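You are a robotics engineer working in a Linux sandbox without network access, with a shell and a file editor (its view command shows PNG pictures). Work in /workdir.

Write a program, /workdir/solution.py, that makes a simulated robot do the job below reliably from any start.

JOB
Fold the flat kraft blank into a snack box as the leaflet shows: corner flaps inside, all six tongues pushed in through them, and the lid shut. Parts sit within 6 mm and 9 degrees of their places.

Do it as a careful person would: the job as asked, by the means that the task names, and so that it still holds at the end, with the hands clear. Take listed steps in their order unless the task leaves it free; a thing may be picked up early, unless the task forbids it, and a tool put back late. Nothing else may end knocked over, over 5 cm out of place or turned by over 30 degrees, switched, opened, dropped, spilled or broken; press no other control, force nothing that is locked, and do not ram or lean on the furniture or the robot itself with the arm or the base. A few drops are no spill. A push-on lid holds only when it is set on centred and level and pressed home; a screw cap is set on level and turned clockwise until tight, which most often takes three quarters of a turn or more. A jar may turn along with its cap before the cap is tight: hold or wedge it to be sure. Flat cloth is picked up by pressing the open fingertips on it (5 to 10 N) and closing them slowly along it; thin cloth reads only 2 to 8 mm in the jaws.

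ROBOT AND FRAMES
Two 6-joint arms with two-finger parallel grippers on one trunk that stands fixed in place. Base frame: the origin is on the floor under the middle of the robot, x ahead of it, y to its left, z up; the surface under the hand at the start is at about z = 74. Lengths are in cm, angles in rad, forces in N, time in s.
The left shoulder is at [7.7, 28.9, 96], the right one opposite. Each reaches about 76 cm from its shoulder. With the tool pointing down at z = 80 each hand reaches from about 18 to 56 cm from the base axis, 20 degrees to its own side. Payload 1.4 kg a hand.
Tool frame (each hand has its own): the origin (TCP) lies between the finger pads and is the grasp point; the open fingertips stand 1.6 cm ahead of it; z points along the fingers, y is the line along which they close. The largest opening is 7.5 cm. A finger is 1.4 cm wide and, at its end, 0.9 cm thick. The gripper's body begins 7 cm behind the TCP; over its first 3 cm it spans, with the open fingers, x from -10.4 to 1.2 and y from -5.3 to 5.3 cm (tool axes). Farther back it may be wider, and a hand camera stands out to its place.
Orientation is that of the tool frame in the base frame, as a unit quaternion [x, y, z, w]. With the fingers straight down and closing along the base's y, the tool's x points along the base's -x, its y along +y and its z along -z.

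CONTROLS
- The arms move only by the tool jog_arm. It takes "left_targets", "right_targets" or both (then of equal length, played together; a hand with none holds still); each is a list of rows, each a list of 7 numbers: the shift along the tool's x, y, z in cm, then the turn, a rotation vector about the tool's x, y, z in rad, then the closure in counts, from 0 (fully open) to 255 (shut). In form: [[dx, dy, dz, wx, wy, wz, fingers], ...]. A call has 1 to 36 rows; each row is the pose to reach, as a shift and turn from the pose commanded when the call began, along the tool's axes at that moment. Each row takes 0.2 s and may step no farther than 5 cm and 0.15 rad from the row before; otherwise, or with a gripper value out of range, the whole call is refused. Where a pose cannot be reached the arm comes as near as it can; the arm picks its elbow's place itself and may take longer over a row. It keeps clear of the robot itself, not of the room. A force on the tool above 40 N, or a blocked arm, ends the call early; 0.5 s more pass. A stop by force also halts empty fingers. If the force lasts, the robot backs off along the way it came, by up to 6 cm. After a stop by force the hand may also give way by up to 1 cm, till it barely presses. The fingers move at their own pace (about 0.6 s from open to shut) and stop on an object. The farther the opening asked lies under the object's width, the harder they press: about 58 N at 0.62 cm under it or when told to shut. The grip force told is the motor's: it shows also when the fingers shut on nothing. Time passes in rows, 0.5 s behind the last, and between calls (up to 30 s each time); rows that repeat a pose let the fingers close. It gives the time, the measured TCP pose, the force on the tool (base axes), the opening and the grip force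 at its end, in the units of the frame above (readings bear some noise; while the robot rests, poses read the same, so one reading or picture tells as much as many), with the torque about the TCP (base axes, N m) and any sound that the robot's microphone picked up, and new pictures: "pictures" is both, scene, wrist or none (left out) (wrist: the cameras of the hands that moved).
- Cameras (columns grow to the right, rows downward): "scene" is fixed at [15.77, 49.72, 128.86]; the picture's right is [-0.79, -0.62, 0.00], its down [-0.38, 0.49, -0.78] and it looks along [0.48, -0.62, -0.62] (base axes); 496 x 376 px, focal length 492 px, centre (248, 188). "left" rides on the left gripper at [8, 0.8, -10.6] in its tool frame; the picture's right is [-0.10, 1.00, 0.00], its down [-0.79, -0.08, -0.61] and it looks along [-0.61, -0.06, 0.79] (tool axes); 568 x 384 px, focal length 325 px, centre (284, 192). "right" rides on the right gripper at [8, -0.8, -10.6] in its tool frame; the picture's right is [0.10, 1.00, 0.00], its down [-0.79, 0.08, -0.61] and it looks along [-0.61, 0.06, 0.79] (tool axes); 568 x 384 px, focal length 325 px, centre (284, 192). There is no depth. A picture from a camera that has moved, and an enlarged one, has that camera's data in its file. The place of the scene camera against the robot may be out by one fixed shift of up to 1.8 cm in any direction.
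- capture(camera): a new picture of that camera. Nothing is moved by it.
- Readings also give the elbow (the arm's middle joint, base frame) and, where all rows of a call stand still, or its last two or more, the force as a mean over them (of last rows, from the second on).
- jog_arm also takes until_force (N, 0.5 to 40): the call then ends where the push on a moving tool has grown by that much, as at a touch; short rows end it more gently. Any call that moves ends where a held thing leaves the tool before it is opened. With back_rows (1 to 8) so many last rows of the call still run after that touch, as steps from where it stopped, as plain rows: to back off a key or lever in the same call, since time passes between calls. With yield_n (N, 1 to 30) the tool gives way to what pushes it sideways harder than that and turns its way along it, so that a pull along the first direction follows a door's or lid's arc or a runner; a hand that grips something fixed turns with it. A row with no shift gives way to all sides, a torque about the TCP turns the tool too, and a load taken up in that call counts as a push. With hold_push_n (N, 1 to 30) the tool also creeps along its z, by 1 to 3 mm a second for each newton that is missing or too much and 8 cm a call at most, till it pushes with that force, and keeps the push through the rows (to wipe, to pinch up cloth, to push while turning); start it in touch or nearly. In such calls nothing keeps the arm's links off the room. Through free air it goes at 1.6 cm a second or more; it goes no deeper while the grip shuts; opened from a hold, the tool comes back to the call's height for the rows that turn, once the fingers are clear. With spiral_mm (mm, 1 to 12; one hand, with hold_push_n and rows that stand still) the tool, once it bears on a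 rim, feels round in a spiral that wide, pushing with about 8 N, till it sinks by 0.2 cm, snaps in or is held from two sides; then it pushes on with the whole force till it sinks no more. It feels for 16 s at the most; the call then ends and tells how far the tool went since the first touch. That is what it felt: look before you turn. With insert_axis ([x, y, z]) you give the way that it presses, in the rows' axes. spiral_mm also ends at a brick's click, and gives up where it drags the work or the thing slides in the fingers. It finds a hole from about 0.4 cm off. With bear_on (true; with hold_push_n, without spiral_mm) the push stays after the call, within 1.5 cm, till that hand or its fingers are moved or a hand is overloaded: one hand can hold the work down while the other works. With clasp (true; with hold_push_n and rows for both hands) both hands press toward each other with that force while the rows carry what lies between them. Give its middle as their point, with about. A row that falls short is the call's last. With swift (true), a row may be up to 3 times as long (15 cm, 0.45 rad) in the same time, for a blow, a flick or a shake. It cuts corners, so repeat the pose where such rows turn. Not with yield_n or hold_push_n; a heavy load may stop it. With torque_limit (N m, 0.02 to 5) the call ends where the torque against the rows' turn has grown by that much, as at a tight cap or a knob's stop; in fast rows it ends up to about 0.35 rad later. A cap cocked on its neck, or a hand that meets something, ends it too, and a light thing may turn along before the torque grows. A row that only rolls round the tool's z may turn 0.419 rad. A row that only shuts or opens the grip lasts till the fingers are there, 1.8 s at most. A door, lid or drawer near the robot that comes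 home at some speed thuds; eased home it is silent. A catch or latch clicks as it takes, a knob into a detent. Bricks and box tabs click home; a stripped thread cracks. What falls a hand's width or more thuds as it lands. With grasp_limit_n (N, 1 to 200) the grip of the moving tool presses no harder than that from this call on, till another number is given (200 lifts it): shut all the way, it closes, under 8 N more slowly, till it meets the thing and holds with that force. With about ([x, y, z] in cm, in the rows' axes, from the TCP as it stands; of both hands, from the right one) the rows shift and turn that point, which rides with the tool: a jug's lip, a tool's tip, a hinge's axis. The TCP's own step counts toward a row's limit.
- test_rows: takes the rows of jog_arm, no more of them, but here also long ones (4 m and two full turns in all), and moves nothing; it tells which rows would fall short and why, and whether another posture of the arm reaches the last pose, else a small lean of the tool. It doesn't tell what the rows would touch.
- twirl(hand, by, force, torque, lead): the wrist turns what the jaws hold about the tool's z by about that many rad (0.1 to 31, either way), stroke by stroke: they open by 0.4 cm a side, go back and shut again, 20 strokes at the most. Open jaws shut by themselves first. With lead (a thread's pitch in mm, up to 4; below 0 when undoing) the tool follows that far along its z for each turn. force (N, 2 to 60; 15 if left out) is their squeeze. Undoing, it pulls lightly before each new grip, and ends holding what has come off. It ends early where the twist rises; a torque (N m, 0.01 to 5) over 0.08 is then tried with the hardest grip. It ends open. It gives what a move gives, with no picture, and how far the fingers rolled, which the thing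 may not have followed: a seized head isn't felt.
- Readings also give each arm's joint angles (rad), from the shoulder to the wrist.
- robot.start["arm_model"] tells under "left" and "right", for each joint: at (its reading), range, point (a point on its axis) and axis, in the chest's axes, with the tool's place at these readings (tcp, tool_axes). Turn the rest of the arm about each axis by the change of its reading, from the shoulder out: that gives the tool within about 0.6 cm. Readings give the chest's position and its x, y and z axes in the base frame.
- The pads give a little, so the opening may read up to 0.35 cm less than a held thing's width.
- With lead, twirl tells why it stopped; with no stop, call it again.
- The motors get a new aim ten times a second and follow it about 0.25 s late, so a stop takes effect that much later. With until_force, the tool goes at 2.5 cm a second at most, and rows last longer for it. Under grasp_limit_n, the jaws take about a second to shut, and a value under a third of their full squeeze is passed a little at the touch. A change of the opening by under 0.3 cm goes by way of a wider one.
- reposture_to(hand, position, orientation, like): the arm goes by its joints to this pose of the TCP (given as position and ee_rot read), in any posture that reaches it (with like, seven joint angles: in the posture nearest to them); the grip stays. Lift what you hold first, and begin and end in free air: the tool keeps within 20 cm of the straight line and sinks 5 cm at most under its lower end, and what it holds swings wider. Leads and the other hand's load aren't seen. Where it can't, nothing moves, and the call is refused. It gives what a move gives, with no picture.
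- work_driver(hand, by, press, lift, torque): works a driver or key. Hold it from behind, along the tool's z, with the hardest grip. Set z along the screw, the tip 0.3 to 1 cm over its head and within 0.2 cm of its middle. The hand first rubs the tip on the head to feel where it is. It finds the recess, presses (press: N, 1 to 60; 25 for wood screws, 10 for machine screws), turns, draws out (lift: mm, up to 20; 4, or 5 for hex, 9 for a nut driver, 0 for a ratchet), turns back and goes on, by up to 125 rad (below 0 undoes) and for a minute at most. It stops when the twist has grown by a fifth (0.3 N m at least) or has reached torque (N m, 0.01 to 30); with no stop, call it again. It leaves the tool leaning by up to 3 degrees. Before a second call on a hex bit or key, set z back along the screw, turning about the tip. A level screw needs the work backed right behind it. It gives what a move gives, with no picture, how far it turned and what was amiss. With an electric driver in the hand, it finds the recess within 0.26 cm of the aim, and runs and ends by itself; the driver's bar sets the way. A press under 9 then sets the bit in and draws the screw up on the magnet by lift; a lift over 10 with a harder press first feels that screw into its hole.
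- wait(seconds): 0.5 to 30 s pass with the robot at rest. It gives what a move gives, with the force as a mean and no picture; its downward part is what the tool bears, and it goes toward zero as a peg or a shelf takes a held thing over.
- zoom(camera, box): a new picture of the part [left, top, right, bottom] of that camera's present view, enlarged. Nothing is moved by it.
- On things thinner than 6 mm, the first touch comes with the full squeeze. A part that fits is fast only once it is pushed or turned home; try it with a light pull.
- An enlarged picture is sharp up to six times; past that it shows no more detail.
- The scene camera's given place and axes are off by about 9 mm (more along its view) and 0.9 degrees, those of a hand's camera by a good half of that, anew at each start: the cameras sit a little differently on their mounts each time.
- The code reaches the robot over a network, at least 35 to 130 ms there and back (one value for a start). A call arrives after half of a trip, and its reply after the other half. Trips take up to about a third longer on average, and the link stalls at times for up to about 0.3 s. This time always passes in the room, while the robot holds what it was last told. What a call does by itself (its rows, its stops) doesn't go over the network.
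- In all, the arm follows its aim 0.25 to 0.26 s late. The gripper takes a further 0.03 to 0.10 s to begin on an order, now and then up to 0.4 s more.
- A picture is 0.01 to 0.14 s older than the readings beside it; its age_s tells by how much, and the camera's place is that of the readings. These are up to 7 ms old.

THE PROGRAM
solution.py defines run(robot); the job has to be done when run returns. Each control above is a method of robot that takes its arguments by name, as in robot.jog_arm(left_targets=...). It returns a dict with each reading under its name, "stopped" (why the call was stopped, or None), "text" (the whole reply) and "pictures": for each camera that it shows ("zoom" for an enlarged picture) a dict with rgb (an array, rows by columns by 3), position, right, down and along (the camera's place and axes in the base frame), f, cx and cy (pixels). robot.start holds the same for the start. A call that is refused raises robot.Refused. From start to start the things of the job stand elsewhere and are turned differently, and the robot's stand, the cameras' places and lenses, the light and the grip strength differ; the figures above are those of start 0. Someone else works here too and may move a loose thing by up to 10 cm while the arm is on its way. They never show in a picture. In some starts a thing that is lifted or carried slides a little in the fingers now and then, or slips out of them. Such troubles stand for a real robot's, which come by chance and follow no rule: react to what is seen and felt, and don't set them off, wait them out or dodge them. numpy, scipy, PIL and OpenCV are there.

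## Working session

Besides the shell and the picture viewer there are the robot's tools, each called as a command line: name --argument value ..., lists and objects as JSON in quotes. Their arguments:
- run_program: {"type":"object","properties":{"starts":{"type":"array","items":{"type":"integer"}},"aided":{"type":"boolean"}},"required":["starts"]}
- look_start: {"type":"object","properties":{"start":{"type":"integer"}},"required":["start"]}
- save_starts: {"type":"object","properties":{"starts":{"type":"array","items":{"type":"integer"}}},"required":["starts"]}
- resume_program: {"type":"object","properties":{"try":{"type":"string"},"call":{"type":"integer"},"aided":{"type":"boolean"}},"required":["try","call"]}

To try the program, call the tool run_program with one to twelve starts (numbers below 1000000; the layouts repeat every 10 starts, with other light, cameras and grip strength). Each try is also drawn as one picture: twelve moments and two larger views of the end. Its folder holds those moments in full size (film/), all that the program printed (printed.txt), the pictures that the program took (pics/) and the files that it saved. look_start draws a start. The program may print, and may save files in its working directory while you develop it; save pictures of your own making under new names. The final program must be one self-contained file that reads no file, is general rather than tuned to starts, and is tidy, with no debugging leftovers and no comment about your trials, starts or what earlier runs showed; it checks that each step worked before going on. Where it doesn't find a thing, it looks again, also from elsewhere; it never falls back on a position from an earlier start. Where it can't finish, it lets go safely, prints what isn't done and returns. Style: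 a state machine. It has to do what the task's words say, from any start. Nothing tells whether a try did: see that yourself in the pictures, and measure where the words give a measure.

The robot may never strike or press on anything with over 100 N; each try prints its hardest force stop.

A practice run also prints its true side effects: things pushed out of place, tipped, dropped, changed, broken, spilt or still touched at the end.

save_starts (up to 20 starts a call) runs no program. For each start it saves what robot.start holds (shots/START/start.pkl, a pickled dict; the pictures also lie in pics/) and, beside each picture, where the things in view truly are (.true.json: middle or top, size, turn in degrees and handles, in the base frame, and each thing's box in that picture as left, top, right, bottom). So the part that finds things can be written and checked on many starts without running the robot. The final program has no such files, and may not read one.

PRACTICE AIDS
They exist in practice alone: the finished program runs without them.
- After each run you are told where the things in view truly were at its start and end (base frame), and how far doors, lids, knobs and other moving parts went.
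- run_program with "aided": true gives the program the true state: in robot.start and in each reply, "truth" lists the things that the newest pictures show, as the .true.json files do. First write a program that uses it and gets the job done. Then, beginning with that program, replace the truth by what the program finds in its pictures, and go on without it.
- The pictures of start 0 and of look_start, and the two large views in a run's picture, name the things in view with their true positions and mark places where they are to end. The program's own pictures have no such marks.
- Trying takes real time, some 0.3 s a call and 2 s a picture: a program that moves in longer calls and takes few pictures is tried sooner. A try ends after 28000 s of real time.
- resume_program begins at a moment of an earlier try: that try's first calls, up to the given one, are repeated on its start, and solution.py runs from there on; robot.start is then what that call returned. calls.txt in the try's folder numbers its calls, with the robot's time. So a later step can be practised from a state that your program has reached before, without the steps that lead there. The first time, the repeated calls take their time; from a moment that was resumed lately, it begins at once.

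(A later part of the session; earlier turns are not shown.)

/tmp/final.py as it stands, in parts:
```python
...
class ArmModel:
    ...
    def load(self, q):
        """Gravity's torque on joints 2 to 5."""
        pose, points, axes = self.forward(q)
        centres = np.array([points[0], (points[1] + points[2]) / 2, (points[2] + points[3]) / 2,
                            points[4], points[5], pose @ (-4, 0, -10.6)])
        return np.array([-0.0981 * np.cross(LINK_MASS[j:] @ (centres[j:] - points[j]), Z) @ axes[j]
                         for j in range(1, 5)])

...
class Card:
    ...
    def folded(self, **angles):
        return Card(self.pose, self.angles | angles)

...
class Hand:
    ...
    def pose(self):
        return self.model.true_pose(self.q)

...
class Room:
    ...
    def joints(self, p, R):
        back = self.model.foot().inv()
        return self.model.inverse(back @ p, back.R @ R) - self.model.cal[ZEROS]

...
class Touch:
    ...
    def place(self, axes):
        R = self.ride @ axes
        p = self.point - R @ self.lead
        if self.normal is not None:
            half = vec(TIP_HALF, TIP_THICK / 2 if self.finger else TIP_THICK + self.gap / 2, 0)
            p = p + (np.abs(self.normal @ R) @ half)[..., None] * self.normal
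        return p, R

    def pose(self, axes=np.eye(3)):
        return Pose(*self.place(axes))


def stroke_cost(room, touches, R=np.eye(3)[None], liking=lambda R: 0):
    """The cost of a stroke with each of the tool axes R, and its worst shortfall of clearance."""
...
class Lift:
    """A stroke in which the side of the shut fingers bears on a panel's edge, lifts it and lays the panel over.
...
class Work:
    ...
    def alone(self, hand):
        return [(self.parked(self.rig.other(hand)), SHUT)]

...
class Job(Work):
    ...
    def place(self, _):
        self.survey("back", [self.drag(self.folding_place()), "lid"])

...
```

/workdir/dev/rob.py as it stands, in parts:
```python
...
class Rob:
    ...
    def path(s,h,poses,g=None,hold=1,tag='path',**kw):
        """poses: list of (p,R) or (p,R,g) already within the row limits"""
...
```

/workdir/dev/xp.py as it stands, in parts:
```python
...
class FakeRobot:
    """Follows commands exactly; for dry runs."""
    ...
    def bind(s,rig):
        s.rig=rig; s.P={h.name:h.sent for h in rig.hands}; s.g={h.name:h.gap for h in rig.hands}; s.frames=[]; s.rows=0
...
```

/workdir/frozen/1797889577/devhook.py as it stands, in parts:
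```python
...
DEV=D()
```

```bash
cd /workdir; for r in runs/077_start4* runs/078_start5*; do echo -n "${r: -2}: "; awk '/^STATE/{p=($3=="roll_up"); if(p) printf " ## "} p && /^   (edge|begun|risen|LAG left|rolled floor)/ && !(/LAG/ && d){if (/LAG/) {$NF=""}; if (/rolled/) {printf "R %s %s",$2,$3; d=1} else printf "%s | ",$0} /^STATE/{d=0}' $r/log.txt | tr -s ' ' | cut -c1-420; echo; done; grep -B12 "TROUBLE 520" runs/078_start56/log.txt | cut -c1-200; cat src/e_motion.py
```

```text
40:  ## edge 3 0.27 -0.03 | begun 0.06 0.09 | risen -0.35 0.29 | R floor=90.6 front=91.1

41:  ## edge 3 0.41 0.02 | begun 0.08 0.06 | risen -0.2 0.3 | R floor=90.6 front=91.1

42:  ## edge 3 0.32 -0.16 | begun 0.12 0.3 | risen -0.17 0.12 | R floor=90.7 front=91.1

43:  ## edge 3 0.14 -0.1 | begun 0.08 0.45 | risen -0.16 0.17 | R floor=90.7 front=91.1

44:  ## edge 3 0.39 -0.09 | begun 0.14 0.39 | risen -0.13 0.2 | R floor=90.6 front=91.1

45:  ## edge 0 0.42 0.65 | risen -0.17 0.34 | R floor=90.7 front=91.1

46:  ## edge 3 0.31 -0.05 | begun 0.0 0.39 | risen -0.11 0.7 | R floor=90.6 front=91.1

47:  ## edge 0 0.48 0.81 | risen -0.14 0.24 | R floor=90.8 front=91.1

48:  ## edge 3 0.31 -0.01 | begun 0.02 0.53 | risen -0.16 0.34 | R floor=90.6 front=91.1

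49:  ## edge 3 0.14 -0.16 | begun 0.22 0.15 | risen -0.18 0.14 | R floor=90.6 front=91.1

50:  ## edge 3 0.24 -0.01 | begun 0.06 0.64 | risen -0.18 0.32 | R floor=90.7 front=91.1

51:  ## LAG left [-0.39 0.21 -0.64] | edge 3 0.23 -0.18 | begun 0.26 -0.12 | risen -0.19 0.23 | R floor=90.6 front=91.1

52:  ## edge 3 0.4 -0.1 | begun 0.2 0.18 | risen -0.23 0.38 | R floor=90.6 front=91.1

53:  ## edge 3 0.36 -0.1 | begun -0.01 0.05 | risen -0.19 0.06 | R floor=90.8 front=91.1

54:  ## edge 3 0.36 -0.04 | begun 0.19 0.31 | risen -0.01 0.22 | R floor=90.6 front=91.1

55:  ## edge 3 0.37 -0.13 | begun 0.09 -0.02 | risen -0.3 0.22 | R floor=90.7 front=91.1

56:  ## LAG left [ 1.62 -0.79 3.2 ] | edge 3 -1.54 -0.34 | LAG left [-0.37 0.08 -0.12] | edge 4 -1.76 -0.41 | LAG left [ 0.18 -0.28 0.29] | edge 5 -1.78 -0.45 | LAG left [ 0.04 -0.22 -0.05] | ## LAG left [ 0.14 0.09 -0.02] | LAG left [-0.68 0.32 -0.95] | edge 3 0.33 0.04 | begun -0.46 0.59 | risen -0.8 0.28 | R floor=-0.0 front=? ## LAG left [ 0.21 -0.03 0.28] | LAG left [ 0.54 -0.12 0.92] | edge 3 0.23 -0.11 | begun 0.0

57:  ## edge 0 0.51 0.48 | risen -0.45 -0.14 | R floor=91.0 front=91.1

58:  ## LAG left [ 0.74 -0.4 1.05] | edge 3 -0.98 -0.1 | begun -0.5 -0.39 | risen -2.24 -1.6 | R floor=-0.0 front=4.2 ## LAG left [-0.1 0.07 -0.03] | LAG left [-0.58 0.44 -0.94] | edge 3 -0.43 0.13 | begun -0.77 -0.05 | risen -1.17 -0.03 | R floor=-0.0 front=4.2 ## LAG left [-0.09 -0.01 0.12] | LAG left [ 1.15 -0.2 1.63] | edge 3 -1.08 -0.15 | LAG left [-0.08 0.05 -0.16] | edge 4 -1.31 -0.2 | LAG left [-0.08 -0.21 0.24] 

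59:  ## LAG left [-0.55 0.29 -0.51] | edge 3 0.32 0.06 | begun 0.13 -0.01 | risen -1.27 -0.62 | R floor=-0.0 front=? ## edge 3 0.22 0.01 | begun 0.19 0.07 | risen -0.21 0.27 | R floor=90.6 front=91.1

   GAUGE backtongueL 67.5 67.7
STATE 472 lean_wall wallL t=701 cpu=45
  SEEN 493 t=724 (1239, 1279) [49.9 -0.1] 91.6 wallR=60(63)
STATE 493 roll_up  t=724 cpu=46
   LAG left [ 1.62 -0.79  3.2 ] 1061
   edge 3 -1.54 -0.34
   LAG left [-0.37  0.08 -0.12] 1
   edge 4 -1.76 -0.41
   LAG left [ 0.18 -0.28  0.29] 2
   edge 5 -1.78 -0.45
   LAG left [ 0.04 -0.22 -0.05] 3
  NOTE 520 stopped in row 2 (left hand): the force on the tool passed its limit at 40 N (the readings are from after the stop); the commanded pose is now the measured one ['stops so far: 1, the hardes
TROUBLE 520 a move ended early: stopped in row 2 (left hand): the force on the tool passed its limit at 40 N (the readings are from after the stop); the commanded pose is now the measured one < roll_u
from d_vision import *  # DEV

# ---------------------------------------------------------------- moving

SHUT, OPEN, WIDEST = 0.0, 7.5, 7.5
FRICTION = vec(2, 5.5, 3.5, 4.5, 3.5, 3.3) / 1000  # How far each joint trails its command, in rad.
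STIFFNESS = vec(80, 80, 80, 10, 10, 10) * 100  # Of each joint, in N cm a rad.
LEVERS = vec(40, 35, 30, 22, 18, 9)  # About how far the hand moves with each joint, in cm a rad.
LONGEST_ROW = vec(4.7, 0.143)  # In cm and in rad.
MOST_LEAD = vec(8, 0.12)  # An arm that trails its command by much more, in cm or in rad at a joint, counts as blocked.


class Trouble(Exception):
    """A step did not go as planned."""


class Hand:
    """One arm: its model, what it was last told and what it last read."""

    def __init__(self, name, reply):
        self.name, self.model = name, ArmModel(1 if name == "left" else -1)
        self.read(reply)
        self.halt(self.reading)
        self.gap, self.checks = OPEN, 1000

    def read(self, reply):
        self.reading = Pose(reply[self.name + "_position"],
                            Rotation.from_quat(reply[self.name + "_ee_rot"]).as_matrix())
        q = np.delete(vec(*reply[self.name + "_joint angles"]), 2)
        pose, points, axes = self.model.forward(q)
        tcp = pose.backed(TIP).p
        slopes = np.cross(axes, tcp - points).T
        self.q = q + slopes.T @ np.linalg.solve(slopes @ slopes.T + 100 * np.eye(3), self.reading.p - tcp)
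        self.opening, self.force = reply[self.name + "_opening"], vec(*reply[self.name + "_force"])

    def halt(self, sent):
        """Give up the present goal and take up from where the hand is. The robot holds the pose `sent`."""
        self.sent, self.goal, self.trim, self.checks = sent, self.q, np.zeros(6), 0
        self.push = self.pushing = np.zeros(3)

    def check(self):
        """After a stop, the pose that the robot holds is known only roughly. Each arrival in free air tells more."""
        self.checks = 1 if np.linalg.norm(self.pose.p - self.target.p) > 1 else self.checks + 1
        self.sent = self.sent.toward(self.model.forward(self.q + self.trim)[0].backed(TIP), 1 / self.checks)

    @property
    def pose(self):
        return self.model.true_pose(self.q)

    @property
    def target(self):
        return self.model.true_pose(self.goal)

    def joints_for(self, pose):
        q = self.model.joints_for(pose)
        if q is None:
            raise Trouble(f"the {self.name} hand cannot reach {pose.p.round(1)}")
        return q

    def row(self, q, gap):
        """Take the next aim, led by what friction holds back. Gives the TCP's pose and the closure."""
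        moving = np.clip(np.abs(q - self.goal) / FRICTION, 0, 1)
        self.trim = self.trim + moving * (np.sign(q - self.goal) * FRICTION - self.trim)
        self.goal, self.gap = q, gap
        self.pushing = self.pushing + np.clip(self.push - self.pushing, -1.5, 1.5)
        levers = self.levers(q)
        lead = levers @ self.pushing / STIFFNESS
        lead = lead / max(1, *(np.linalg.norm(lead @ levers), np.abs(lead).max()) / MOST_LEAD)
        return self.model.forward(q + self.trim + lead)[0].backed(TIP), int(round(255 * (1 - gap / WIDEST)))

    def targets(self, aims):
        """The rows of one call, from the TCP's poses and closures."""
        shifts = [(self.sent.inv() @ pose, closure) for pose, closure in aims]
        return [[*map(float, shift.p), *map(float, rotvec(shift.R)), closure] for shift, closure in shifts]

    def levers(self, q):
        pose, points, axes = self.model.forward(q)
        return np.cross(axes, pose.p - points)

    def line(self, poses, step=1.0, gap=None):
        """Joint angles and openings along straight lines through the poses."""
        track, last = [], self.target
        for pose in poses:
            shift, angle = last.gap(pose)
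            count = max(1, int(np.ceil(max(shift / step, angle / min(0.11, 0.1 * step)))))
            track += [self.joints_for(last.toward(pose, (k + 1) / count)) for k in range(count)]
            last = pose
        return [(q, self.gap if gap is None else gap) for q in track]

    def swing(self, joints, gap=None):
        """Joint angles and openings along straight lines in joint space. The opening changes half way."""
        whole, start = [], self.goal
        for end in joints:
            count = 1
            while True:
                track = [start + (end - start) * k / count for k in range(count + 1)]
                poses = [self.model.forward(q)[0] for q in track]
                worst = max(max(shift / 3.2, angle / 0.125) for shift, angle in map(Pose.gap, poses, poses[1:]))
                if worst <= 1:
                    break
                count = max(count + 1, int(count * worst))
            whole, start = whole + track[1:] + [end], end
        return [(q, self.gap if gap is None or 2 * k + 1 < len(whole) else gap) for k, q in enumerate(whole)]


class Rig:
    """The robot with its two hands and three cameras."""

    def __init__(self, robot):
        self.robot = robot
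        self.left, self.right = self.hands = Hand("left", robot.start), Hand("right", robot.start)
        for hand in self.hands:
            picture = robot.start["pictures"][hand.name]
            hand.model.mount = hand.reading.backed(-TIP).inv() @ stated_pose(picture)
            hand.lens = vec(picture["f"], picture["cx"], picture["cy"])

    def other(self, hand):
        return self.right if hand is self.left else self.left

    def call(self, control, **arguments):
        try:
            reply = getattr(self.robot, control)(**arguments)
        except self.robot.Refused as refusal:
            for hand in self.hands:
                hand.halt(hand.sent)
            raise Trouble(f"a call was refused: {refusal}") from refusal
        if "left_position" in reply:
            for hand in self.hands:
                hand.read(reply)
        return reply

    def play(self, tracks, rest=0, **options):
        """Run the hands along their tracks together. A shorter track waits at its end."""
        rows = [[(hand.sent, None) for hand in tracks]]
        for k in range(max(map(len, tracks.values())) + rest):
            steps = [(last, *hand.row(*track[min(k, len(track) - 1)]))
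                     for (last, _), (hand, track) in zip(rows[-1], tracks.items())]
            count = 1 + int(np.max([last.gap(pose) / LONGEST_ROW for last, pose, _ in steps]))
            rows += [[(last.toward(pose, (n + 1) / count), closure) for last, pose, closure in steps] for n in range(count)]
        for first in range(1, len(rows), 36):
            aims = dict(zip(tracks, zip(*rows[first:first + 36])))
            reply = self.call("jog_arm", **{hand.name + "_targets": hand.targets(aims[hand]) for hand in aims}, **options)
            for hand in aims:
                hand.sent = aims[hand][-1][0]
            if reply["stopped"] or "out of reach" in reply["text"]:
                for hand in self.hands if reply["stopped"] else tracks:
                    hand.halt(hand.reading)
                raise Trouble(f"a move ended early: {reply['stopped'] or reply['text']}")

    def move(self, hand, *poses, step=1.0, gap=None, rest=0):
        self.play({hand: hand.line(poses, step, gap)}, rest)

    def grip(self, hand, gap, **options):
        self.play({hand: [(hand.goal, gap)]}, 1, **options)

    def press(self, hand, force):
        """Let a hand that touches something push on it with this force from now on."""
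        hand.push = np.array(force, float)
        self.play({hand: [(hand.goal, hand.gap)]}, int(np.abs(hand.push - hand.pushing).max() / 1.5))

    def settle(self, hand, within=0.08, tries=3):
        """Lead the command until the hand has come to its goal."""
        for _ in range(tries):
            if np.linalg.norm(hand.target.p - hand.pose.p) < within:
                break
            hand.trim = np.clip(hand.trim + 0.9 * (hand.goal - hand.q), -0.03, 0.03)
            self.play({hand: [(hand.goal, hand.gap)]})

    def picture(self, camera, box=None):
        if box is None:
            return self.call("capture", camera=camera)["pictures"][camera]
        return self.call("zoom", camera=camera, box=[int(edge) for edge in box])["pictures"]["zoom"]

    def view(self, hand, box=None):
        """What a hand's camera shows, once the arm has come to rest."""
        for _ in range(4):
            before = hand.q
            self.call("wait", seconds=0.5)
            if np.abs(hand.q - before).max() < 0.002:
                break
        return View(self.picture(hand.name, box), hand.model.camera(hand.q), None if box is None else 0)

    def scene(self):
        picture = self.picture("scene")
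        return View(picture, stated_pose(picture), 1.12)

    def close_up(self, hand, point, radius):
        """An enlarged view of what lies within a radius of a point."""
        seen = hand.model.camera(hand.q).inv() @ point
        half = radius * hand.lens[0] / seen[2] * vec(1.48, 1)
        middle = np.clip(hand.lens[0] * seen[:2] / seen[2] + hand.lens[1:], half, 2 * hand.lens[1:] - half)
        return self.view(hand, np.r_[middle - half, middle + half])
```

```bash
cd /workdir; cat dev/re_state.py; sed -n 1,104p src/b_arm.py; grep -n "" runs/078_start56/calls.txt | sed -n 494,506p | cut -c1-200
```

```text
"""Dry-run one state from a snapshot.  usage: re_state.py RUN N [statements]"""
import sys,os; sys.path.insert(0,'/workdir/dev'); os.makedirs('/tmp/dry',exist_ok=True); os.chdir('/tmp/dry')
from xp import *
w=pickle.load(open('/workdir/runs/%s/snap_%s.pkl'%tuple(sys.argv[1:3]),'rb')); robot=FakeRobot(); robot.bind(w.rig); w.rig.robot=robot; DEV.rig=w.rig; DEV.fake=True; DEV.shot=lambda *a:None
w.__dict__.setdefault("worked",set()); w.__dict__.setdefault("waver",0)
rig=w.rig; play=rig.play; plays=[]
def logged(tracks,*a,**k):
    plays.append({h.name:(h.goal,[q for q,_ in t]) for h,t in tracks.items()}); return play(tracks,*a,**k)
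rig.play=logged
state,part=w.next_state()
exec('\n'.join(sys.argv[3:]) or 'state(part)')
if DEV.shots: sheet(DEV.shots,3)
from a_geom import *  # DEV

# ---------------------------------------------------------------- arm model

TIP = 1.6  # Hand poses in this program are those of the fingertips, this far ahead of the TCP.
JOINT_LOW = vec(-2.583, -1.536, 0.035, -1.536, 0.035, -2.059)
JOINT_HIGH = vec(3.019, 2.059, 3.054, 1.536, 3.107, 2.059)
JOINT_SQUARE = vec(0, 0, np.pi / 2, np.pi / 2, np.pi / 2, 0)
UPPER_ARM, FOREARM, FOREARM_RISE, WRIST_DROP = 26.4, 24.5, 6.0, 7.4
WRIST_IN_HAND = vec(-4.4, 0, -16.625 - TIP)
LINK_MASS = vec(0, 1.47, 0.98, 0.47, 0.4, 0.6)
DOWN = np.diag([-1.0, 1, -1])

# What is calibrated: joint zeros, shift and turn of the arm's foot, sag per N m, shift and turn of the camera.
ZEROS, FOOT, SAG, MOUNT = slice(0, 6), slice(6, 12), slice(12, 16), slice(16, 22)
CAL_MEAN = np.r_[np.zeros(12), np.radians([0.05, 0.05, 0.5, 0.3]), np.zeros(6)]
CAL_SPREAD = np.r_[np.radians([1.5, 1.5, 1.5, 3, 3, 3]), 1, 1, 0.7, np.radians([0.6, 0.8, 0.5]),
                   np.radians([0.1, 0.15, 0.3, 0.3]), 0.4, 0.4, 0.7, np.radians([0.7, 0.7, 0.7])]


class ArmModel:
    """Kinematics of one arm, both as its motors read and, after calibration, as it truly is."""

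    def __init__(self, side):
        self.side = side
        y = 30.0 * side
        self.points = np.array([[6, y, 91.9], [8, y, 96], [8, y, 122.4],
                                [32.5, y, 128.4], [36.45, y, 121], [32.5, y, 117.5]])
        self.axes = np.array([-side * Z, Y, Y, Y, side * X, side * Z])
        self.square = Pose((28.1, y, 104.375 - TIP), DOWN)
        self.cal = CAL_MEAN.copy()
        self.mount = Pose()

    def forward(self, q):
        """The hand's pose, and each joint's point and axis."""
        R, t, points, axes = np.eye(3), np.zeros(3), [], []
        for point, axis, angle in zip(self.points, self.axes, q - JOINT_SQUARE):
            points.append(R @ point + t)
            axes.append(R @ axis)
            step = rot(axis * angle)
            R, t = R @ step, t + R @ (point - step @ point)
        return Pose(t, R) @ self.square, np.array(points), np.array(axes)

    def inverse(self, p, R):
        """Joint angles for hand places p and axes R, one or many. They are NaN beyond the arm's length."""
        wrist = p + R @ WRIST_IN_HAND - vec(6, 30 * self.side, 96)
        swing = np.arctan2(wrist[..., 1], wrist[..., 0])
        c, s = np.cos(swing)[..., None], np.sin(swing)[..., None]
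        ahead, aside, above = c * R[..., 0, :] + s * R[..., 1, :], c * R[..., 1, :] - s * R[..., 0, :], R[..., 2, :]
        pitch, yaw = np.arctan2(-ahead[..., 2], -above[..., 2]), np.arcsin(np.clip(aside[..., 2], -1, 1))
        lead = np.cos(pitch)[..., None] * ahead - np.sin(pitch)[..., None] * above
        out = np.hypot(wrist[..., 0], wrist[..., 1]) - 2 + WRIST_DROP * np.sin(pitch)
        up = wrist[..., 2] + WRIST_DROP * np.cos(pitch)
        fore, span = np.hypot(FOREARM, FOREARM_RISE), np.hypot(out, up)
        with np.errstate(invalid="ignore"):
            elbow = np.arccos((UPPER_ARM ** 2 + fore ** 2 - span ** 2) / (2 * UPPER_ARM * fore))
            shoulder = np.arctan2(out, up) - np.arcsin(fore * np.sin(elbow) / span)
        bend = np.pi / 2 - elbow + np.arctan2(FOREARM_RISE, FOREARM)
        roll = np.arctan2(-lead[..., 1], -lead[..., 0])
        return JOINT_SQUARE + np.stack([-self.side * swing, shoulder, bend, pitch - shoulder - bend,
                                        self.side * yaw, self.side * roll], -1)

    def load(self, q):
        """Gravity's torque on joints 2 to 5."""
        pose, points, axes = self.forward(q)
        centres = np.array([points[0], (points[1] + points[2]) / 2, (points[2] + points[3]) / 2,
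                            points[4], points[5], pose @ (-4, 0, -10.6)])
        return np.array([-0.0981 * np.cross(LINK_MASS[j:] @ (centres[j:] - points[j]), Z) @ axes[j]
                         for j in range(1, 5)])

    def slack(self, q):
        return self.cal[ZEROS] + np.r_[0, self.cal[SAG] * (self.load(q) - vec(10.5, 4.8, 0, 0)), 0]

    def foot(self):
        R = rot(self.cal[FOOT][3:])
        return Pose(self.points[0] - R @ self.points[0] + self.cal[FOOT][:3], R)

    def true_pose(self, q):
        return self.foot() @ self.forward(q + self.slack(q))[0]

    def joints_for(self, pose, margin=0.03):
        """The motor angles that truly bring the hand to a pose, or None."""
        pose = self.foot().inv() @ pose
        q = self.inverse(pose.p, pose.R)
        if np.isnan(q).any():
            return None
        q = q - self.slack(q - self.cal[ZEROS])
        return q if np.all(q > JOINT_LOW + margin) and np.all(q < JOINT_HIGH - margin) else None

    def camera_in_hand(self):
        return Pose(self.mount.p + self.cal[MOUNT][:3], rot(self.cal[MOUNT][3:]) @ self.mount.R)

    def camera(self, q):
        return self.true_pose(q) @ self.camera_in_hand()

    def camera_slopes(self, q):
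        """How the camera shifts and turns, in base axes, with each calibrated number."""
        hand, points, axes = self.forward(q + self.slack(q))
        eye = hand @ self.camera_in_hand().p
        joints = np.r_[np.cross(axes, eye - points).T, axes.T]
        none = np.zeros((3, 3))
        foot = np.block([[np.eye(3), -skew(eye - self.points[0])], [none, np.eye(3)]])
        sag = joints[:, 1:5] * (self.load(q) - vec(10.5, 4.8, 0, 0))
        return np.c_[joints, foot, sag, np.block([[hand.R, none], [none, hand.R]])]
494:494 872.7 s jog_arm
495:495 876.2 s jog_arm
496:496 877.8 s jog_arm
497:497 880.2 s jog_arm
498:498 884.5 s jog_arm
499:499 886.6 s jog_arm
500:500 887.8 s jog_arm
501:501 889.0 s jog_arm
502:502 890.2 s jog_arm
503:503 891.4 s jog_arm
504:504 892.6 s jog_arm
505:505 893.6 s jog_arm
506:506 895.2 s jog_arm
```

```bash
cd /workdir; sed -n 1,175p src/g_plan.py
```

```text
from f_calib import *  # DEV

# ---------------------------------------------------------------- keeping clear

TIP_HALF, TIP_THICK, TIP_LENGTH = 0.7, 0.9, 1.3
# The steps of a finger behind its tip: least x, most x, thickness, and from where to where along z.
FINGER_STEPS = ((-3.3, 0.7, 1.05, -3.0, -TIP_LENGTH), (-4.8, 0.7, 1.7, -4.7, -3.0),
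                (-7.8, 0.8, 2.4, -6.4, -4.7), (-10.4, 1.0, 2.8, -8.1, -6.4))
# The body, the motor, the camera's bar and the camera: least x, most x, half width, and from where to where along z.
BODY_BLOCKS = ((-10.4, 1.2, 5.3, -11.6, -8.1), (-7.5, -1.3, 3.1, -18.0, -11.6),
               (-1.3, 7.0, 1.5, -14.5, -11.5), (6.2, 10.8, 2.9, -15.8, -11.4))
GRID_LOW, GRID_STEP, GRID_SIZE = vec(-15, 0, -22), 0.2, (150, 55, 130)
ARM_RADII = vec(3.4, 4, 4, 4.6, 4.3, 4.3, 4.3, 7, 4.5, 4.5, 4.5)
BENCH = vec(14.2, 90.5)  # The front and the top of what the arms stand on.


def wanted_room(z):
    """The clearance that a part of the hand should have, by its place along the fingers."""
    return 0.3 + 0.09 * np.abs(z)


class HandShape:
    """The hand at one opening, but for its fingertips: a table of distances, and points on its surface."""

    known = {}

    @classmethod
    def of(cls, gap):
        gap = round(2 * gap) / 2
        if gap not in cls.known:
            cls.known[gap] = cls(gap)
        return cls.known[gap]

    def __init__(self, gap):
        boxes = [((x0, gap / 2, z0), (x1, gap / 2 + t, z1)) for x0, x1, t, z0, z1 in FINGER_STEPS]
        boxes += [((x0, -half, z0), (x1, half, z1)) for x0, x1, half, z0, z1 in BODY_BLOCKS]
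        axes = np.ix_(*(GRID_LOW[k] + GRID_STEP * (np.arange(GRID_SIZE[k], dtype="f4") + 0.5) for k in range(3)))
        distance, skin, corners = np.inf, [], []
        for low, high in boxes:
            x, y, z = (np.maximum(low[k] - axes[k], axes[k] - high[k]) for k in range(3))
            outside = np.sqrt(np.maximum(x, 0) ** 2 + np.maximum(y, 0) ** 2 + np.maximum(z, 0) ** 2)
            distance = np.minimum(distance, outside + np.minimum(np.maximum(np.maximum(x, y), z), 0))
            grid = np.stack(np.meshgrid(*(np.linspace(a, b, int((b - a) / 1.6) + 2) for a, b in zip(low, high))), -1)
            ends = ((grid == low) | (grid == high)).sum(-1)
            skin.append(grid[ends > 0])
            corners.append(grid[ends == 3])
        self.lack = (wanted_room(axes[2]) - distance).astype("f4").ravel()
        skin.append([(0, gap / 2 + 0.3, 0)])
        self.skin, self.corners = (np.unique(np.vstack([np.vstack(v), np.vstack(v) * (1, -1, 1)]), axis=0)
                                   for v in (skin, corners))

    def shortfall(self, p, R, points):
        """For each hand pose, by how much the nearest of the points is too near."""
        local = (points[None] - p[:, None]).astype("f4") @ R.astype("f4")
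        local[..., 1] = np.abs(local[..., 1])
        cells = np.clip((local - GRID_LOW.astype("f4")) / GRID_STEP, 0, np.array(GRID_SIZE, "f4") - 1).astype("i4")
        return self.lack[(cells[..., 0] * GRID_SIZE[1] + cells[..., 1]) * GRID_SIZE[2] + cells[..., 2]].max(1, initial=-9)


def arm_spheres(model, q, p, R):
    """The middles of spheres that cover the arm from its wrist to its shoulder."""
    angles = q - JOINT_SQUARE
    swing, pitches = -model.side * angles[:, :1], np.cumsum(angles[:, 1:4], 1).T[..., None]
    out = np.cos(swing) * X + np.sin(swing) * Y
    ahead, up = np.cos(pitches) * out - np.sin(pitches) * Z, np.sin(pitches) * out + np.cos(pitches) * Z
    wrist, shoulder = p + R @ WRIST_IN_HAND, vec(6, 30 * model.side, 96) + 2 * out
    return np.stack([wrist, wrist + 8 * ahead[2] - 0.5 * up[2], wrist + 5 * ahead[2] + 4 * up[2]]
                    + [wrist + WRIST_DROP * up[2] - 6 * k * ahead[1] for k in range(4)]
                    + [shoulder + UPPER_ARM * k / 4 * up[0] for k in (4, 3, 2, 1)], 1)


def spread_card():
    """Points over all panels, each with the distance from the fingertips within which it counts."""
    rows = []
    for name in PANELS:
        x0, x1, y0, y1 = PARTS[name][3]
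        nx, ny = 4 * int((x1 - x0) / 1.4 + 1), 4 * int((y1 - y0) / 1.4 + 1)
        for i in range(nx + 1):
            for j in range(ny + 1):
                level = (i % 2 + j % 2 == 0) + (i % 4 + j % 4 == 0) + (i in (0, nx) or j in (0, ny))
                rows.append((NAMES.index(name), x0 + (x1 - x0) * i / nx, y0 + (y1 - y0) * j / ny, 0,
                             (4.5, 9, 99, 99)[level]))
    rows = np.array(rows)
    return rows[:, 0].astype(int), rows[:, 1:4], rows[:, 4]


SKIN_PART, SKIN_POINT, SKIN_RANGE = spread_card()


def card_skin(card, near, without=()):
    R = np.array([card.frames[name].R for name in NAMES])[SKIN_PART]
    points = np.einsum("nij,nj->ni", R, SKIN_POINT) + np.array([card.frames[name].p for name in NAMES])[SKIN_PART]
    wanted = ~np.isin(SKIN_PART, [NAMES.index(name) for name in without])
    return points[wanted & (np.linalg.norm(points - near, axis=1) < SKIN_RANGE)]


class Room:
    """What one hand has to keep clear of, besides the card: the table, standing things and the other arm."""

    def __init__(self, hand, things, other=None, places=()):
        """The other arm is taken to be at all of its places, each given by joint angles and opening."""
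        self.model, self.things, self.spheres = hand.model, things, np.full((len(ARM_RADII), 3), 999.0)
        for q, gap in places:
            pose = other.model.true_pose(q)
            self.things = np.vstack([self.things, pose @ HandShape.of(gap).skin])
            self.spheres = np.vstack([self.spheres, arm_spheres(other.model, q[None], pose.p[None], pose.R[None])[0]])

    def joints(self, p, R):
        back = self.model.foot().inv()
        return self.model.inverse(back @ p, back.R @ R) - self.model.cal[ZEROS]

    def shortfall(self, q, p, R, gap, points):
        """For each pose, by how much the hand or arm comes too near to anything, in cm."""
        shape, middle = HandShape.of(gap), p.mean(0)
        points = np.vstack([points, self.things])
        points = points[np.linalg.norm(points - middle, axis=1) < 32 + np.ptp(p, axis=0).max()]
        heights = p[:, 2:] + R[:, 2] @ shape.corners.T - TABLE
        arm = arm_spheres(self.model, q, p, R)
        body = np.concatenate([arm, (p[:, None] + (R @ [(-4.4, -7.5, -1.5, 8.5), (0,) * 4,
                                                        (-14, -9, -9, -13.5)]).transpose(0, 2, 1))], 1)
        radii = np.r_[ARM_RADII, 3.5, 5.5, 5.5, 3]
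        between = np.linalg.norm(body[:, :, None] - self.spheres, axis=3) - radii[:, None]
        between -= np.resize(ARM_RADII, len(self.spheres))
        near = np.linalg.norm(arm[:, :5, None] - points[::5], axis=3).min(2, initial=99) - ARM_RADII[:5]
        bench = np.linalg.norm(np.maximum(body[..., ::2] - BENCH, 0), axis=2) - radii - 3 * (np.arange(len(radii)) == 0)
        return np.max([shape.shortfall(p, R, points), (wanted_room(shape.corners[:, 2]) - heights).max(1),
                       3 * (2 - bench.min(1)), 10 * (-1.2 - q[:, 3]),
                       2.2 - between.min((1, 2)), 1.2 - near.min(1), (2 + TABLE + ARM_RADII - arm[..., 2]).max(1)], 0)


class Touch:
    """A station of a stroke: the card as it then is, and where the hand is to be.

    The hand's point `lead` lies at the point. With a normal, the fingertips stand on the plane through the point.
    `finger` picks one finger of an open hand. The tool's axes are those of the stroke, turned by `ride`.
    The parts in `without` are meant to be touched."""

    def __init__(self, card, point, normal=None, gap=SHUT, finger=0, lead=(0, 0, 0), ride=np.eye(3), without=()):
        self.card, self.point, self.normal, self.ride = card, point, normal, ride
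        self.gap, self.finger, self.without = gap, finger, without
        self.lead = vec(*lead) + finger * (gap + TIP_THICK) / 2 * Y

    def place(self, axes):
        R = self.ride @ axes
        p = self.point - R @ self.lead
        if self.normal is not None:
            half = vec(TIP_HALF, TIP_THICK / 2 if self.finger else TIP_THICK + self.gap / 2, 0)
            p = p + (np.abs(self.normal @ R) @ half)[..., None] * self.normal
        return p, R

    def pose(self, axes=np.eye(3)):
        return Pose(*self.place(axes))


def stroke_cost(room, touches, R=np.eye(3)[None], liking=lambda R: 0):
    """The cost of a stroke with each of the tool axes R, and its worst shortfall of clearance."""
    cost, worst = np.zeros(len(R)) + liking(R), np.full(len(R), -np.inf)
    places = [touch.place(R) for touch in touches]
    joints = [room.joints(*place) for place in places]
    spare = np.min([np.minimum(q - JOINT_LOW, JOINT_HIGH - q).min(1) for q in joints], 0)
    stretch = np.min([q[:, 2] for q in joints], 0)
    cost += np.where(spare > 0.07, 3 * np.maximum(0.25 - spare, 0) + np.maximum(0.7 - stretch, 0), np.inf)
    for k in np.argsort([min(k % 3, 1) for k in range(len(touches))], kind="stable"):
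        live = np.flatnonzero(cost + 3 * np.maximum(worst, 0) < np.min(cost) + 8)
        worst[np.setdiff1d(np.arange(len(R)), live)] = np.inf
        if len(live):
            touch = touches[k]
            lack = room.shortfall(joints[k][live], places[k][0][live], places[k][1][live], touch.gap,
                                  card_skin(touch.card, places[k][0][live].mean(0), touch.without))
            worst[live] = np.maximum(worst[live], lack)
    return cost + 3 * np.maximum(worst, 0) + 0.3 * np.maximum(worst, -1), worst


def find_way(room, start, end, gap, card):
    """Joint angles from which to which the arm swings to get from start to end without touching anything."""
```

```bash
cd /workdir; for a in "078_start56 493" "078_start58 459" "078_start50 $(grep 'STATE.*roll_up' runs/078_start50/log.txt | head -1 | cut -d' ' -f2)"; do python3 dev/re_state.py $a "
state(part)
for p in plays[:6]:
    for k,(g,t) in p.items():
        if k=='left':
            print(k,len(t),np.round(t[-1],2)); 
            if len(t)>8: print(np.round(np.array(t[-7:]),2)); print(np.round([rig.left.model.true_pose(q).p for q in t[-7:]],1))
" 2>&1 | grep -v "^   roll\|^   edge\|^   begun\|^   ris" | head -32; done
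```

```text
numpy/_core/fromnumeric.py:3860: RuntimeWarning: Mean of empty slice.
  return _methods._mean(a, axis=axis, dtype=dtype,
numpy/_core/_methods.py:144: RuntimeWarning: invalid value encountered in divide
  ret = ret.dtype.type(ret / rcount)
   pick L (-45, 62, 47) 1.2/-0.0
   choose R (-40, 35, 70) 0.5/-0.3
   choose R (-75, 15, -90) -1.2/-1.0
   choose L (-65, 78, 0) -0.3/-4.5
   choose R (-65, 62, 0) -0.1/-3.2
left 10 [ 0.25 -0.06  2.13  0.74  1.53 -0.15]
[[ 0.44  0.37  1.58  0.83  1.45 -0.38]
 [ 0.4   0.29  1.69  0.81  1.46 -0.34]
 [ 0.36  0.2   1.8   0.8   1.48 -0.29]
 [ 0.32  0.11  1.91  0.78  1.5  -0.25]
 [ 0.28  0.02  2.02  0.76  1.52 -0.2 ]
 [ 0.25 -0.06  2.13  0.74  1.53 -0.15]
 [ 0.25 -0.06  2.13  0.74  1.53 -0.15]]
[[42.7 13.2 91.1]
 [41.1 15.6 91.3]
 [39.3 18.  91.2]
 [37.3 20.2 91. ]
 [35.2 22.2 90.6]
 [33.  24.  90. ]
 [33.  24.  90. ]]
left 17 [ 0.51  1.41  0.34  0.83  1.42 -1.12]
[[ 0.42  0.95  0.9   0.8   1.46 -0.82]
 [ 0.44  1.04  0.79  0.81  1.45 -0.88]
 [ 0.46  1.14  0.68  0.81  1.44 -0.94]
 [ 0.47  1.23  0.57  0.82  1.44 -1.  ]
 [ 0.49  1.32  0.46  0.82  1.43 -1.06]
 [ 0.51  1.41  0.34  0.83  1.42 -1.12]
 [ 0.51  1.41  0.34  0.83  1.42 -1.12]]
numpy/_core/fromnumeric.py:3860: RuntimeWarning: Mean of empty slice.
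  return _methods._mean(a, axis=axis, dtype=dtype,
numpy/_core/_methods.py:144: RuntimeWarning: invalid value encountered in divide
  ret = ret.dtype.type(ret / rcount)
   pick L (-53, 65, 40) 1.0/-0.1
   choose R (-40, 35, 70) 0.5/-0.2
   choose R (-90, 25, -60) -1.2/-1.1
   choose L (-65, 78, 0) -0.3/-4.5
   choose R (-65, 62, 0) -0.1/-2.4
left 10 [ 0.22 -0.05  2.12  0.77  1.52 -0.06]
[[ 0.4   0.45  1.42  1.    1.48 -0.31]
 [ 0.37  0.35  1.56  0.96  1.49 -0.26]
 [ 0.33  0.25  1.7   0.91  1.5  -0.21]
 [ 0.29  0.15  1.84  0.86  1.51 -0.16]
 [ 0.26  0.05  1.98  0.81  1.52 -0.11]
 [ 0.22 -0.05  2.12  0.77  1.52 -0.06]
 [ 0.22 -0.05  2.12  0.77  1.52 -0.06]]
[[43.5 14.6 92. ]
 [41.8 16.8 92.1]
 [39.8 18.8 92. ]
 [37.7 20.7 91.6]
 [35.4 22.4 90.9]
 [33.  24.  90. ]
 [33.  24.  90. ]]
left 15 [ 0.39  1.35  0.47  0.89  1.33 -1.12]
[[ 0.33  0.85  1.06  0.84  1.4  -0.74]
 [ 0.34  0.95  0.94  0.85  1.39 -0.82]
 [ 0.35  1.05  0.82  0.86  1.38 -0.9 ]
 [ 0.37  1.15  0.7   0.87  1.36 -0.97]
 [ 0.38  1.25  0.59  0.88  1.35 -1.05]
 [ 0.39  1.35  0.47  0.89  1.33 -1.12]
 [ 0.39  1.35  0.47  0.89  1.33 -1.12]]
numpy/_core/fromnumeric.py:3860: RuntimeWarning: Mean of empty slice.
  return _methods._mean(a, axis=axis, dtype=dtype,
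numpy/_core/_methods.py:144: RuntimeWarning: invalid value encountered in divide
  ret = ret.dtype.type(ret / rcount)
   pick L (-46, 62, 47) 1.0/-0.3
   choose R (-32, 39, 74) 0.5/-0.4
   choose R (-90, 25, -60) -1.2/-0.9
   choose L (-65, 78, 0) -0.3/-4.5
   choose R (-80, 70, -15) -0.2/-0.9
left 11 [ 0.23 -0.05  2.12  0.77  1.52 -0.1 ]
[[ 0.46  0.45  1.42  1.    1.52 -0.26]
 [ 0.41  0.35  1.56  0.95  1.52 -0.23]
 [ 0.37  0.25  1.7   0.91  1.52 -0.2 ]
 [ 0.32  0.15  1.84  0.86  1.52 -0.16]
 [ 0.28  0.05  1.98  0.82  1.52 -0.13]
 [ 0.23 -0.05  2.12  0.77  1.52 -0.1 ]
 [ 0.23 -0.05  2.12  0.77  1.52 -0.1 ]]
[[43.  13.1 92.2]
 [41.5 15.6 92.3]
 [39.7 18.  92.1]
 [37.6 20.2 91.6]
 [35.4 22.2 91. ]
 [33.  24.  90. ]
 [33.  24.  90. ]]
left 15 [ 0.5   1.28  0.63  0.72  1.41 -1.06]
[[ 0.4   0.8   1.16  0.74  1.45 -0.72]
 [ 0.42  0.9   1.06  0.73  1.44 -0.79]
 [ 0.44  0.99  0.95  0.73  1.43 -0.86]
 [ 0.46  1.09  0.84  0.73  1.42 -0.93]
 [ 0.48  1.18  0.74  0.72  1.42 -1.  ]
 [ 0.5   1.28  0.63  0.72  1.41 -1.06]
 [ 0.5   1.28  0.63  0.72  1.41 -1.06]]
```

```bash
cd /workdir; cat > /tmp/roll.py <<'E'
import sys,os,glob,warnings; warnings.simplefilter('ignore'); sys.path.insert(0,'/workdir/dev'); os.chdir('/tmp/dry')
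from xp import *
import xp
for run in sorted(glob.glob('/workdir/runs/078_start5*')):
    n=[l.split()[1] for l in open(run+'/log.txt') if l.startswith('STATE') and 'roll_up' in l][0]
    w=pickle.load(open(f'{run}/snap_{n}.pkl','rb')); robot=FakeRobot(); robot.bind(w.rig); w.rig.robot=robot; DEV.rig=w.rig; DEV.fake=True; DEV.verbose=False
    rig,card=w.rig,w.card
    cards = ([card.folded(front=front) for front in np.linspace(card.angles["front"], 90, 8)]
             + [card.folded(front=90, floor=floor) for floor in np.linspace(card.angles["floor"], 90, 7)[1:]])
    roller=rig.left if card.pose.p[1] > -1 else rig.right; sign=roller.model.side
    room=w.room(roller,w.alone(roller)); res=[]
    for along,dip,lean in product((0,2*sign,4*sign),(50,60,70),(12,16,20,24)):
        lift=Lift(roller, cards, "front", along, dip, (-lean, -lean / 2, 0, 0), 88, 1.5)
        c,worst=stroke_cost(room,lift.stations)
        q=room.joints(*lift.above.place(np.eye(3)[None]))[0]; q2=room.joints(*lift.beside.place(np.eye(3)[None]))[0]
        res.append((round(c[0]+0.05*lean,2),along,dip,lean,round(min(q[2],q2[2]),2),round(worst[0],1)))
    res=[tuple(map(float,r)) for r in sorted(res) if np.isfinite(r[0])]
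    print(run[-2:],roller.name,card.pose.p[:2].round(1),'front %.0f'%card.angles['front'],'old',[r for r in res if abs(r[1])<3 and r[2]>55][:1],'all',[r for r in res if r[4]>0.6][:3])
E
python3 /tmp/roll.py
```

```text
50 left [48.8  0.6] front 6 old [(0.96, 2.0, 70.0, 20.0, 0.63, -0.3)] all [(0.96, 2.0, 70.0, 20.0, 0.63, -0.3), (1.15, 2.0, 70.0, 24.0, 0.87, -0.2), (1.35, 0.0, 70.0, 24.0, 0.73, 0.0)]
51 left [52.5  7.5] front 7 old [(1.11, 2.0, 70.0, 20.0, 0.47, -0.2)] all [(1.32, 2.0, 70.0, 24.0, 0.79, 0.0), (2.29, 0.0, 70.0, 24.0, 0.68, 0.3), (3.45, 0.0, 60.0, 20.0, 0.64, 0.7)]
52 left [53.5  7.6] front 7 old [(1.45, 2.0, 70.0, 24.0, 0.54, 0.0)] all [(3.75, 0.0, 60.0, 24.0, 0.67, 0.8), (5.94, 2.0, 60.0, 24.0, 0.76, 1.4), (6.03, 4.0, 70.0, 24.0, 0.67, 1.5)]
53 left [48.4  9.6] front 7 old [(0.4, 2.0, 70.0, 12.0, 0.68, -0.7)] all [(0.4, 2.0, 70.0, 12.0, 0.68, -0.7), (0.57, 0.0, 60.0, 12.0, 0.8, -0.1), (0.62, 2.0, 70.0, 16.0, 0.92, -0.6)]
54 left [52.   6.2] front 7 old [(1.15, 2.0, 70.0, 24.0, 0.69, -0.2)] all [(1.15, 2.0, 70.0, 24.0, 0.69, -0.2), (3.09, 0.0, 60.0, 24.0, 0.8, 0.6), (4.99, 2.0, 60.0, 20.0, 0.64, 1.2)]
55 left [50.1  1.1] front 7 old [(1.21, 2.0, 70.0, 20.0, 0.42, -0.0)] all [(1.32, 2.0, 70.0, 24.0, 0.76, 0.0), (3.43, 0.0, 60.0, 20.0, 0.66, 0.7), (4.31, 0.0, 60.0, 24.0, 0.88, 0.9)]
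56 left [49.9 -0.1] front 7 old [(1.24, 2.0, 70.0, 20.0, 0.34, -0.0)] all [(1.32, 2.0, 70.0, 24.0, 0.74, 0.0), (3.43, 0.0, 60.0, 20.0, 0.66, 0.7), (4.31, 0.0, 60.0, 24.0, 0.88, 0.9)]
57 left [48.3  0.5] front 10 old [(0.93, 2.0, 70.0, 20.0, 0.67, -0.2)] all [(0.93, 2.0, 70.0, 20.0, 0.67, -0.2), (1.14, 2.0, 70.0, 24.0, 0.9, -0.2), (2.25, 0.0, 60.0, 20.0, 0.82, 0.4)]
58 left [50.   5.8] front 7 old [(0.95, 2.0, 70.0, 16.0, 0.47, -0.1)] all [(1.6, 2.0, 70.0, 20.0, 0.8, 0.2), (1.91, 0.0, 60.0, 16.0, 0.66, 0.3), (1.95, 0.0, 70.0, 20.0, 0.68, 0.3)]
59 left [48.6  4.5] front 6 old [(0.88, 2.0, 70.0, 16.0, 0.4, -0.4)] all [(0.93, 2.0, 70.0, 20.0, 0.77, -0.2), (1.03, 0.0, 70.0, 20.0, 0.63, -0.0), (1.32, 2.0, 70.0, 24.0, 0.97, 0.0)]
```

```bash
cd /workdir; cat > /tmp/risen.py <<'E'
import glob,re,collections,pickle
rows=collections.defaultdict(list)
for run in sorted(glob.glob('/workdir/runs/07[78]_start*')):
    st=None
    for l in open(run+'/log.txt'):
        if l.startswith('STATE'): st=l.split()[2:4]; r=None; e=[]
        if l.startswith('   edge'): e=l.split()[1:]
        if l.startswith('   begun'): b=l.split()[1:]
        if l.startswith('   risen'): r=float(l.split()[1])
        if l.startswith('  SEEN') and st and r is not None:
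            t=pickle.load(open(f'{run}/seen_{l.split()[1]}.pkl','rb'))[2]
            name='front' if st[0]=='roll_up' else st[1]
            ok=t.get(name,90)>40
            rows[name.rstrip('LR') if 'lidflap' not in name else name,ok].append((r,float(e[1]),float(b[0]))); r=None
for k in sorted(rows):
    v=sorted(rows[k]); print(k,len(v),v if not k[1] else (v[:3],v[-1]))
E
python3 /tmp/risen.py; grep -h "^   rolled \[" runs/07[78]_start*/log.txt | awk '{print $0}' | sed 's/\].*//; s/.*\[//' | awk '{printf "%s ",$3}'; echo; grep -h GAUGE runs/07[78]_start*/log.txt | grep -v lidtongue | awk '$4!="?" && $4>45 {printf "%.1f/%.1f ",$4,$3-$4}' | tr ' ' '\n' | sort -n | tr '\n' ' '
```

```text
-0.06 -0.12 -0.15 -0.13 -0.18 -0.21 -0.1 -0.12 -0.09 -0.15 -0.06 -0.2 -0.24 -0.15 -0.11 -0.29 -0.88 -0.16 0.01 -1.49 -0.57 -0.91 -1.53 -0.01 -1.25 -0.05 
53.0/1.5 55.7/2.8 61.4/0.1 61.9/0.6 62.1/0.4 62.6/0.9 62.6/0.9 62.9/0.6 63.1/-64.6 63.1/0.4 63.2/0.3 63.4/1.1 63.4/2.1 63.8/-1.3 63.8/0.7 64.0/1.5 64.2/-0.7 64.3/0.2 64.3/1.2 64.4/-0.9 64.4/1.1 64.5/1.0 64.7/-0.2 64.7/-66.2 64.7/0.8 64.7/0.8 64.7/0.8 64.7/0.8 64.7/1.8 64.8/0.7 64.8/0.7 64.9/-66.4 64.9/1.6 65.0/0.5 65.3/-0.8 65.3/0.2 65.5/-1.0 65.5/0.0 65.6/0.9 65.7/-0.2 65.7/-0.2 65.7/0.8 65.7/0.8 65.8/-0.3 65.8/-0.3 65.8/-1.3 65.8/1.7 65.9/2.6 66.0/0.5 66.0/0.5 66.1/-0.6 66.2/-1.7 66.2/0.3 66.3/0.2 66.4/-1.9 66.4/0.1 66.5/-1.0 66.5/0.0 66.5/1.0 66.7/-0.2 66.8/-0.3 66.8/-0.3 67.1/-0.6 67.1/-0.6 67.2/-0.7 67.3/0.2 67.3/1.2 67.4/0.1 67.7/-0.2 67.7/-69.2 68.0/-0.5 68.1/-1.6 68.3/0.2 68.4/0.1 68.5/-1.0 68.5/0.0 68.6/-0.1 68.8/-0.3 69.0/-0.5 69.4/-0.9 69.5/-1.0 69.6/-1.1 69.7/0.8 70.5/-2.0 71.0/-0.5 73.5/0.0 Traceback (most recent call last):
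  File "/tmp/risen.py", line 11, in <module>
    t=pickle.load(open(f'{run}/seen_{l.split()[1]}.pkl','rb'))[2]
      ~~~~~~~~~~~^^^^^^^^^^^^^^^^^^^^^^^^^^^^^^^^^^^^^^^^^^^^^
ModuleNotFoundError: No module named 'c_card'
```

```bash
cd /workdir; sed -i '1i import sys; sys.path.insert(0,"/workdir/src")' /tmp/risen.py; python3 /tmp/risen.py; grep -n "GAUGE" runs/07[78]_start*/log.txt | grep -v lidtongue | awk '$4<59 || $4>71' | cut -c6-; sed -n 56,84p runs/078_start51/log.txt | cut -c1-150; grep -n "def gauge_tongue" -A48 src/d_vision.py
```

```text
('backflap', False) 4 [(-1.77, 0.26, -0.15), (-1.36, 0.71, -0.2), (-1.35, 0.59, -0.24), (-0.32, 0.04, -0.0)]
('backflap', True) 40 ([(1.03, 0.04, -0.06), (1.04, -0.0, 0.08), (1.05, -0.0, 0.03)], (1.41, 0.16, 0.02))
('front', True) 25 ([(-2.24, -0.98, -0.5), (-1.97, -0.28, -0.5), (-1.27, 0.32, 0.13)], (-0.01, 0.36, 0.19))
('frontflap', False) 3 [(-1.61, 0.01, -0.1), (-1.43, 0.46, -0.29), (-1.24, 0.03, 0.07)]
('frontflap', True) 40 ([(-1.87, 0.09, 0.02), (-1.36, 0.0, 0.03), (-0.65, -0.02, 0.01)], (1.45, -0.08, 0.01))
('lidflapL', False) 1 [(-1.26, 0.57, -0.14)]
('lidflapL', True) 22 ([(-0.06, -0.09, 0.04), (0.02, 0.1, 0.01), (1.17, 0.15, -0.01)], (1.57, 0.21, 0.01))
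('lidflapR', False) 12 [(-1.55, 0.3, -0.19), (-1.47, 0.74, -0.18), (-1.45, 0.56, -0.12), (-1.35, 0.36, -0.22), (-1.3, 0.44, -0.21), (-1.27, 0.64, -0.26), (-1.24, 0.76, -0.2), (-1.22, 0.61, -0.2), (-1.21, 0.47, -0.22), (-0.59, 0.07, 0.06), (-0.49, 0.16, 0.03), (-0.18, 0.03, 0.09)]
('lidflapR', True) 20 ([(1.19, 0.44, -0.24), (1.2, 0.14, -0.05), (1.22, 0.21, -0.17)], (1.42, 0.12, 0.03))
('skirt', True) 50 ([(-0.1, -0.02, 0.06), (-0.03, 0.16, -0.0), (-0.01, -0.01, -0.22)], (1.13, 0.52, -0.14))
('wall', True) 39 ([(-1.19, 0.02, 0.01), (-1.09, 0.02, -0.18), (-1.09, 0.05, 0.02)], (-0.35, 0.07, 0.07))
077_start40/log.txt:88:   GAUGE fronttongueR -1.5 1.0
078_start51/log.txt:80:   GAUGE fronttongueL 58.5 55.7
078_start54/log.txt:66:   GAUGE backtongueR 54.5 53.0
078_start56/log.txt:82:   GAUGE fronttongueL -1.5 64.9
078_start56/log.txt:84:   GAUGE backtongueL -1.5 63.1
078_start56/log.txt:95:   GAUGE fronttongueL -1.5 67.7
078_start56/log.txt:97:   GAUGE backtongueL -1.5 64.7
078_start58/log.txt:84:   GAUGE fronttongueL 73.5 73.5
   HOLD fronttongueR (0.6, 0.18) 0
   sight (247, 259) [-0.   -0.24 -0.04] 78.2
   gripped wallR=72.9 fronttongueR=63.5  gap=0.47 off=[ 0.06  0.03 -0.28]
   HOLD backtongueR (0.6, 0.18) 0
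   sight (309, 331) [ 0.02 -0.07 -0.03] 72.6
   gripped wallR=73.2 backtongueR=82.6  gap=0.54 off=[-0.   -0.08 -0.  ]
  SEEN 272 t=414 (1363, 1404) [52.6  7.5] 90.6 fronttongueR=65(62)
   gauge fronttongueR 64 15.43
   GAUGE fronttongueR 62.5 62.1
   gauge backtongueR 67 20.68
   GAUGE backtongueR 65.5 65.7
STATE 279 lean_wall wallR t=420 cpu=30
  SEEN 299 t=450 (1345, 1394) [52.6  7.5] 90.8
STATE 299 bend_tongues wallL t=450 cpu=32
   edge 0 0.15 0.17
   risen -0.82 1.22
   HOLD fronttongueL (0.6, 0.18) 0
   sight (200, 212) [-0.1   0.27  0.05] 80.4
   gripped wallL=75.5 fronttongueL=60.7  gap=0.49 off=[-0.03 -0.01 -0.21]
   HOLD backtongueL (0.6, 0.18) 0
   sight (282, 299) [-0.05  0.1   0.11] 70.1
   gripped wallL=69.8 backtongueL=77.5  gap=0.51 off=[ 0.01 -0.02  0.11]
  SEEN 359 t=541 (1334, 1374) [52.5  7.5] 91.2 wallL=74 fronttongueL=65(56)
   gauge fronttongueL 60 17.72
   GAUGE fronttongueL 58.5 55.7
   gauge backtongueL 65 17.78
   GAUGE backtongueL 63.5 62.9
STATE 366 bend_tongues wallL t=548 cpu=36
  SEEN 378 t=564 (1317, 1350) [52.5  7.5] 91.2 fronttongueL=59(56)
242:def gauge_tongue(card, tongue, view, free, most):
243-    """A tongue's angle in an enlarged view of it, or 0 where nothing stands out of its opening."""
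244-    view.align(card)
245-    fit = Fit(card, [view], STILL, dict.fromkeys(free, 3), (0.3, 0.3, 0.3, 1, 1, 1), (20, 14, 10, 7, 5))
246-    card, view = fit.card, fit.views[0]
247-    outline = np.pad(TONGUES[tongue], ((0, 0), (0, 1)))
248-    rim = view.project(card.frames[PARTS[tongue][0]] @ outline)[0]
249-    view.dark = view.dark | (cv2.polylines(np.zeros(view.dark.shape, "u1"), [rim.astype("i4")], True, 1, 16) > 0)
250-    view.fields = {}
251-    ways = np.repeat(np.diff(outline, axis=0), 5, 0)
252-    points = np.repeat(outline[:-1], 5, 0) + ways * np.resize(np.arange(0.1, 1, 0.2), len(ways))[:, None]
253-    angles, scores = np.arange(10, most), []
254-    for angle in angles:
255-        folded = card.folded(**{tongue: angle})
256-        frame = folded.frames[tongue]
257-        shown = ~folded.hides(view.pose.p, frame @ points, 0)
258-        scores.append(view.agreement((frame @ points)[shown], ways[shown] @ frame.R.T, 3, 0.05))
259-    DEV.note("gauge", tongue, angles[np.argmax(scores)], max(scores))  # DEV
260-    return angles[np.argmax(scores)] if max(scores) > 4 else 0
```

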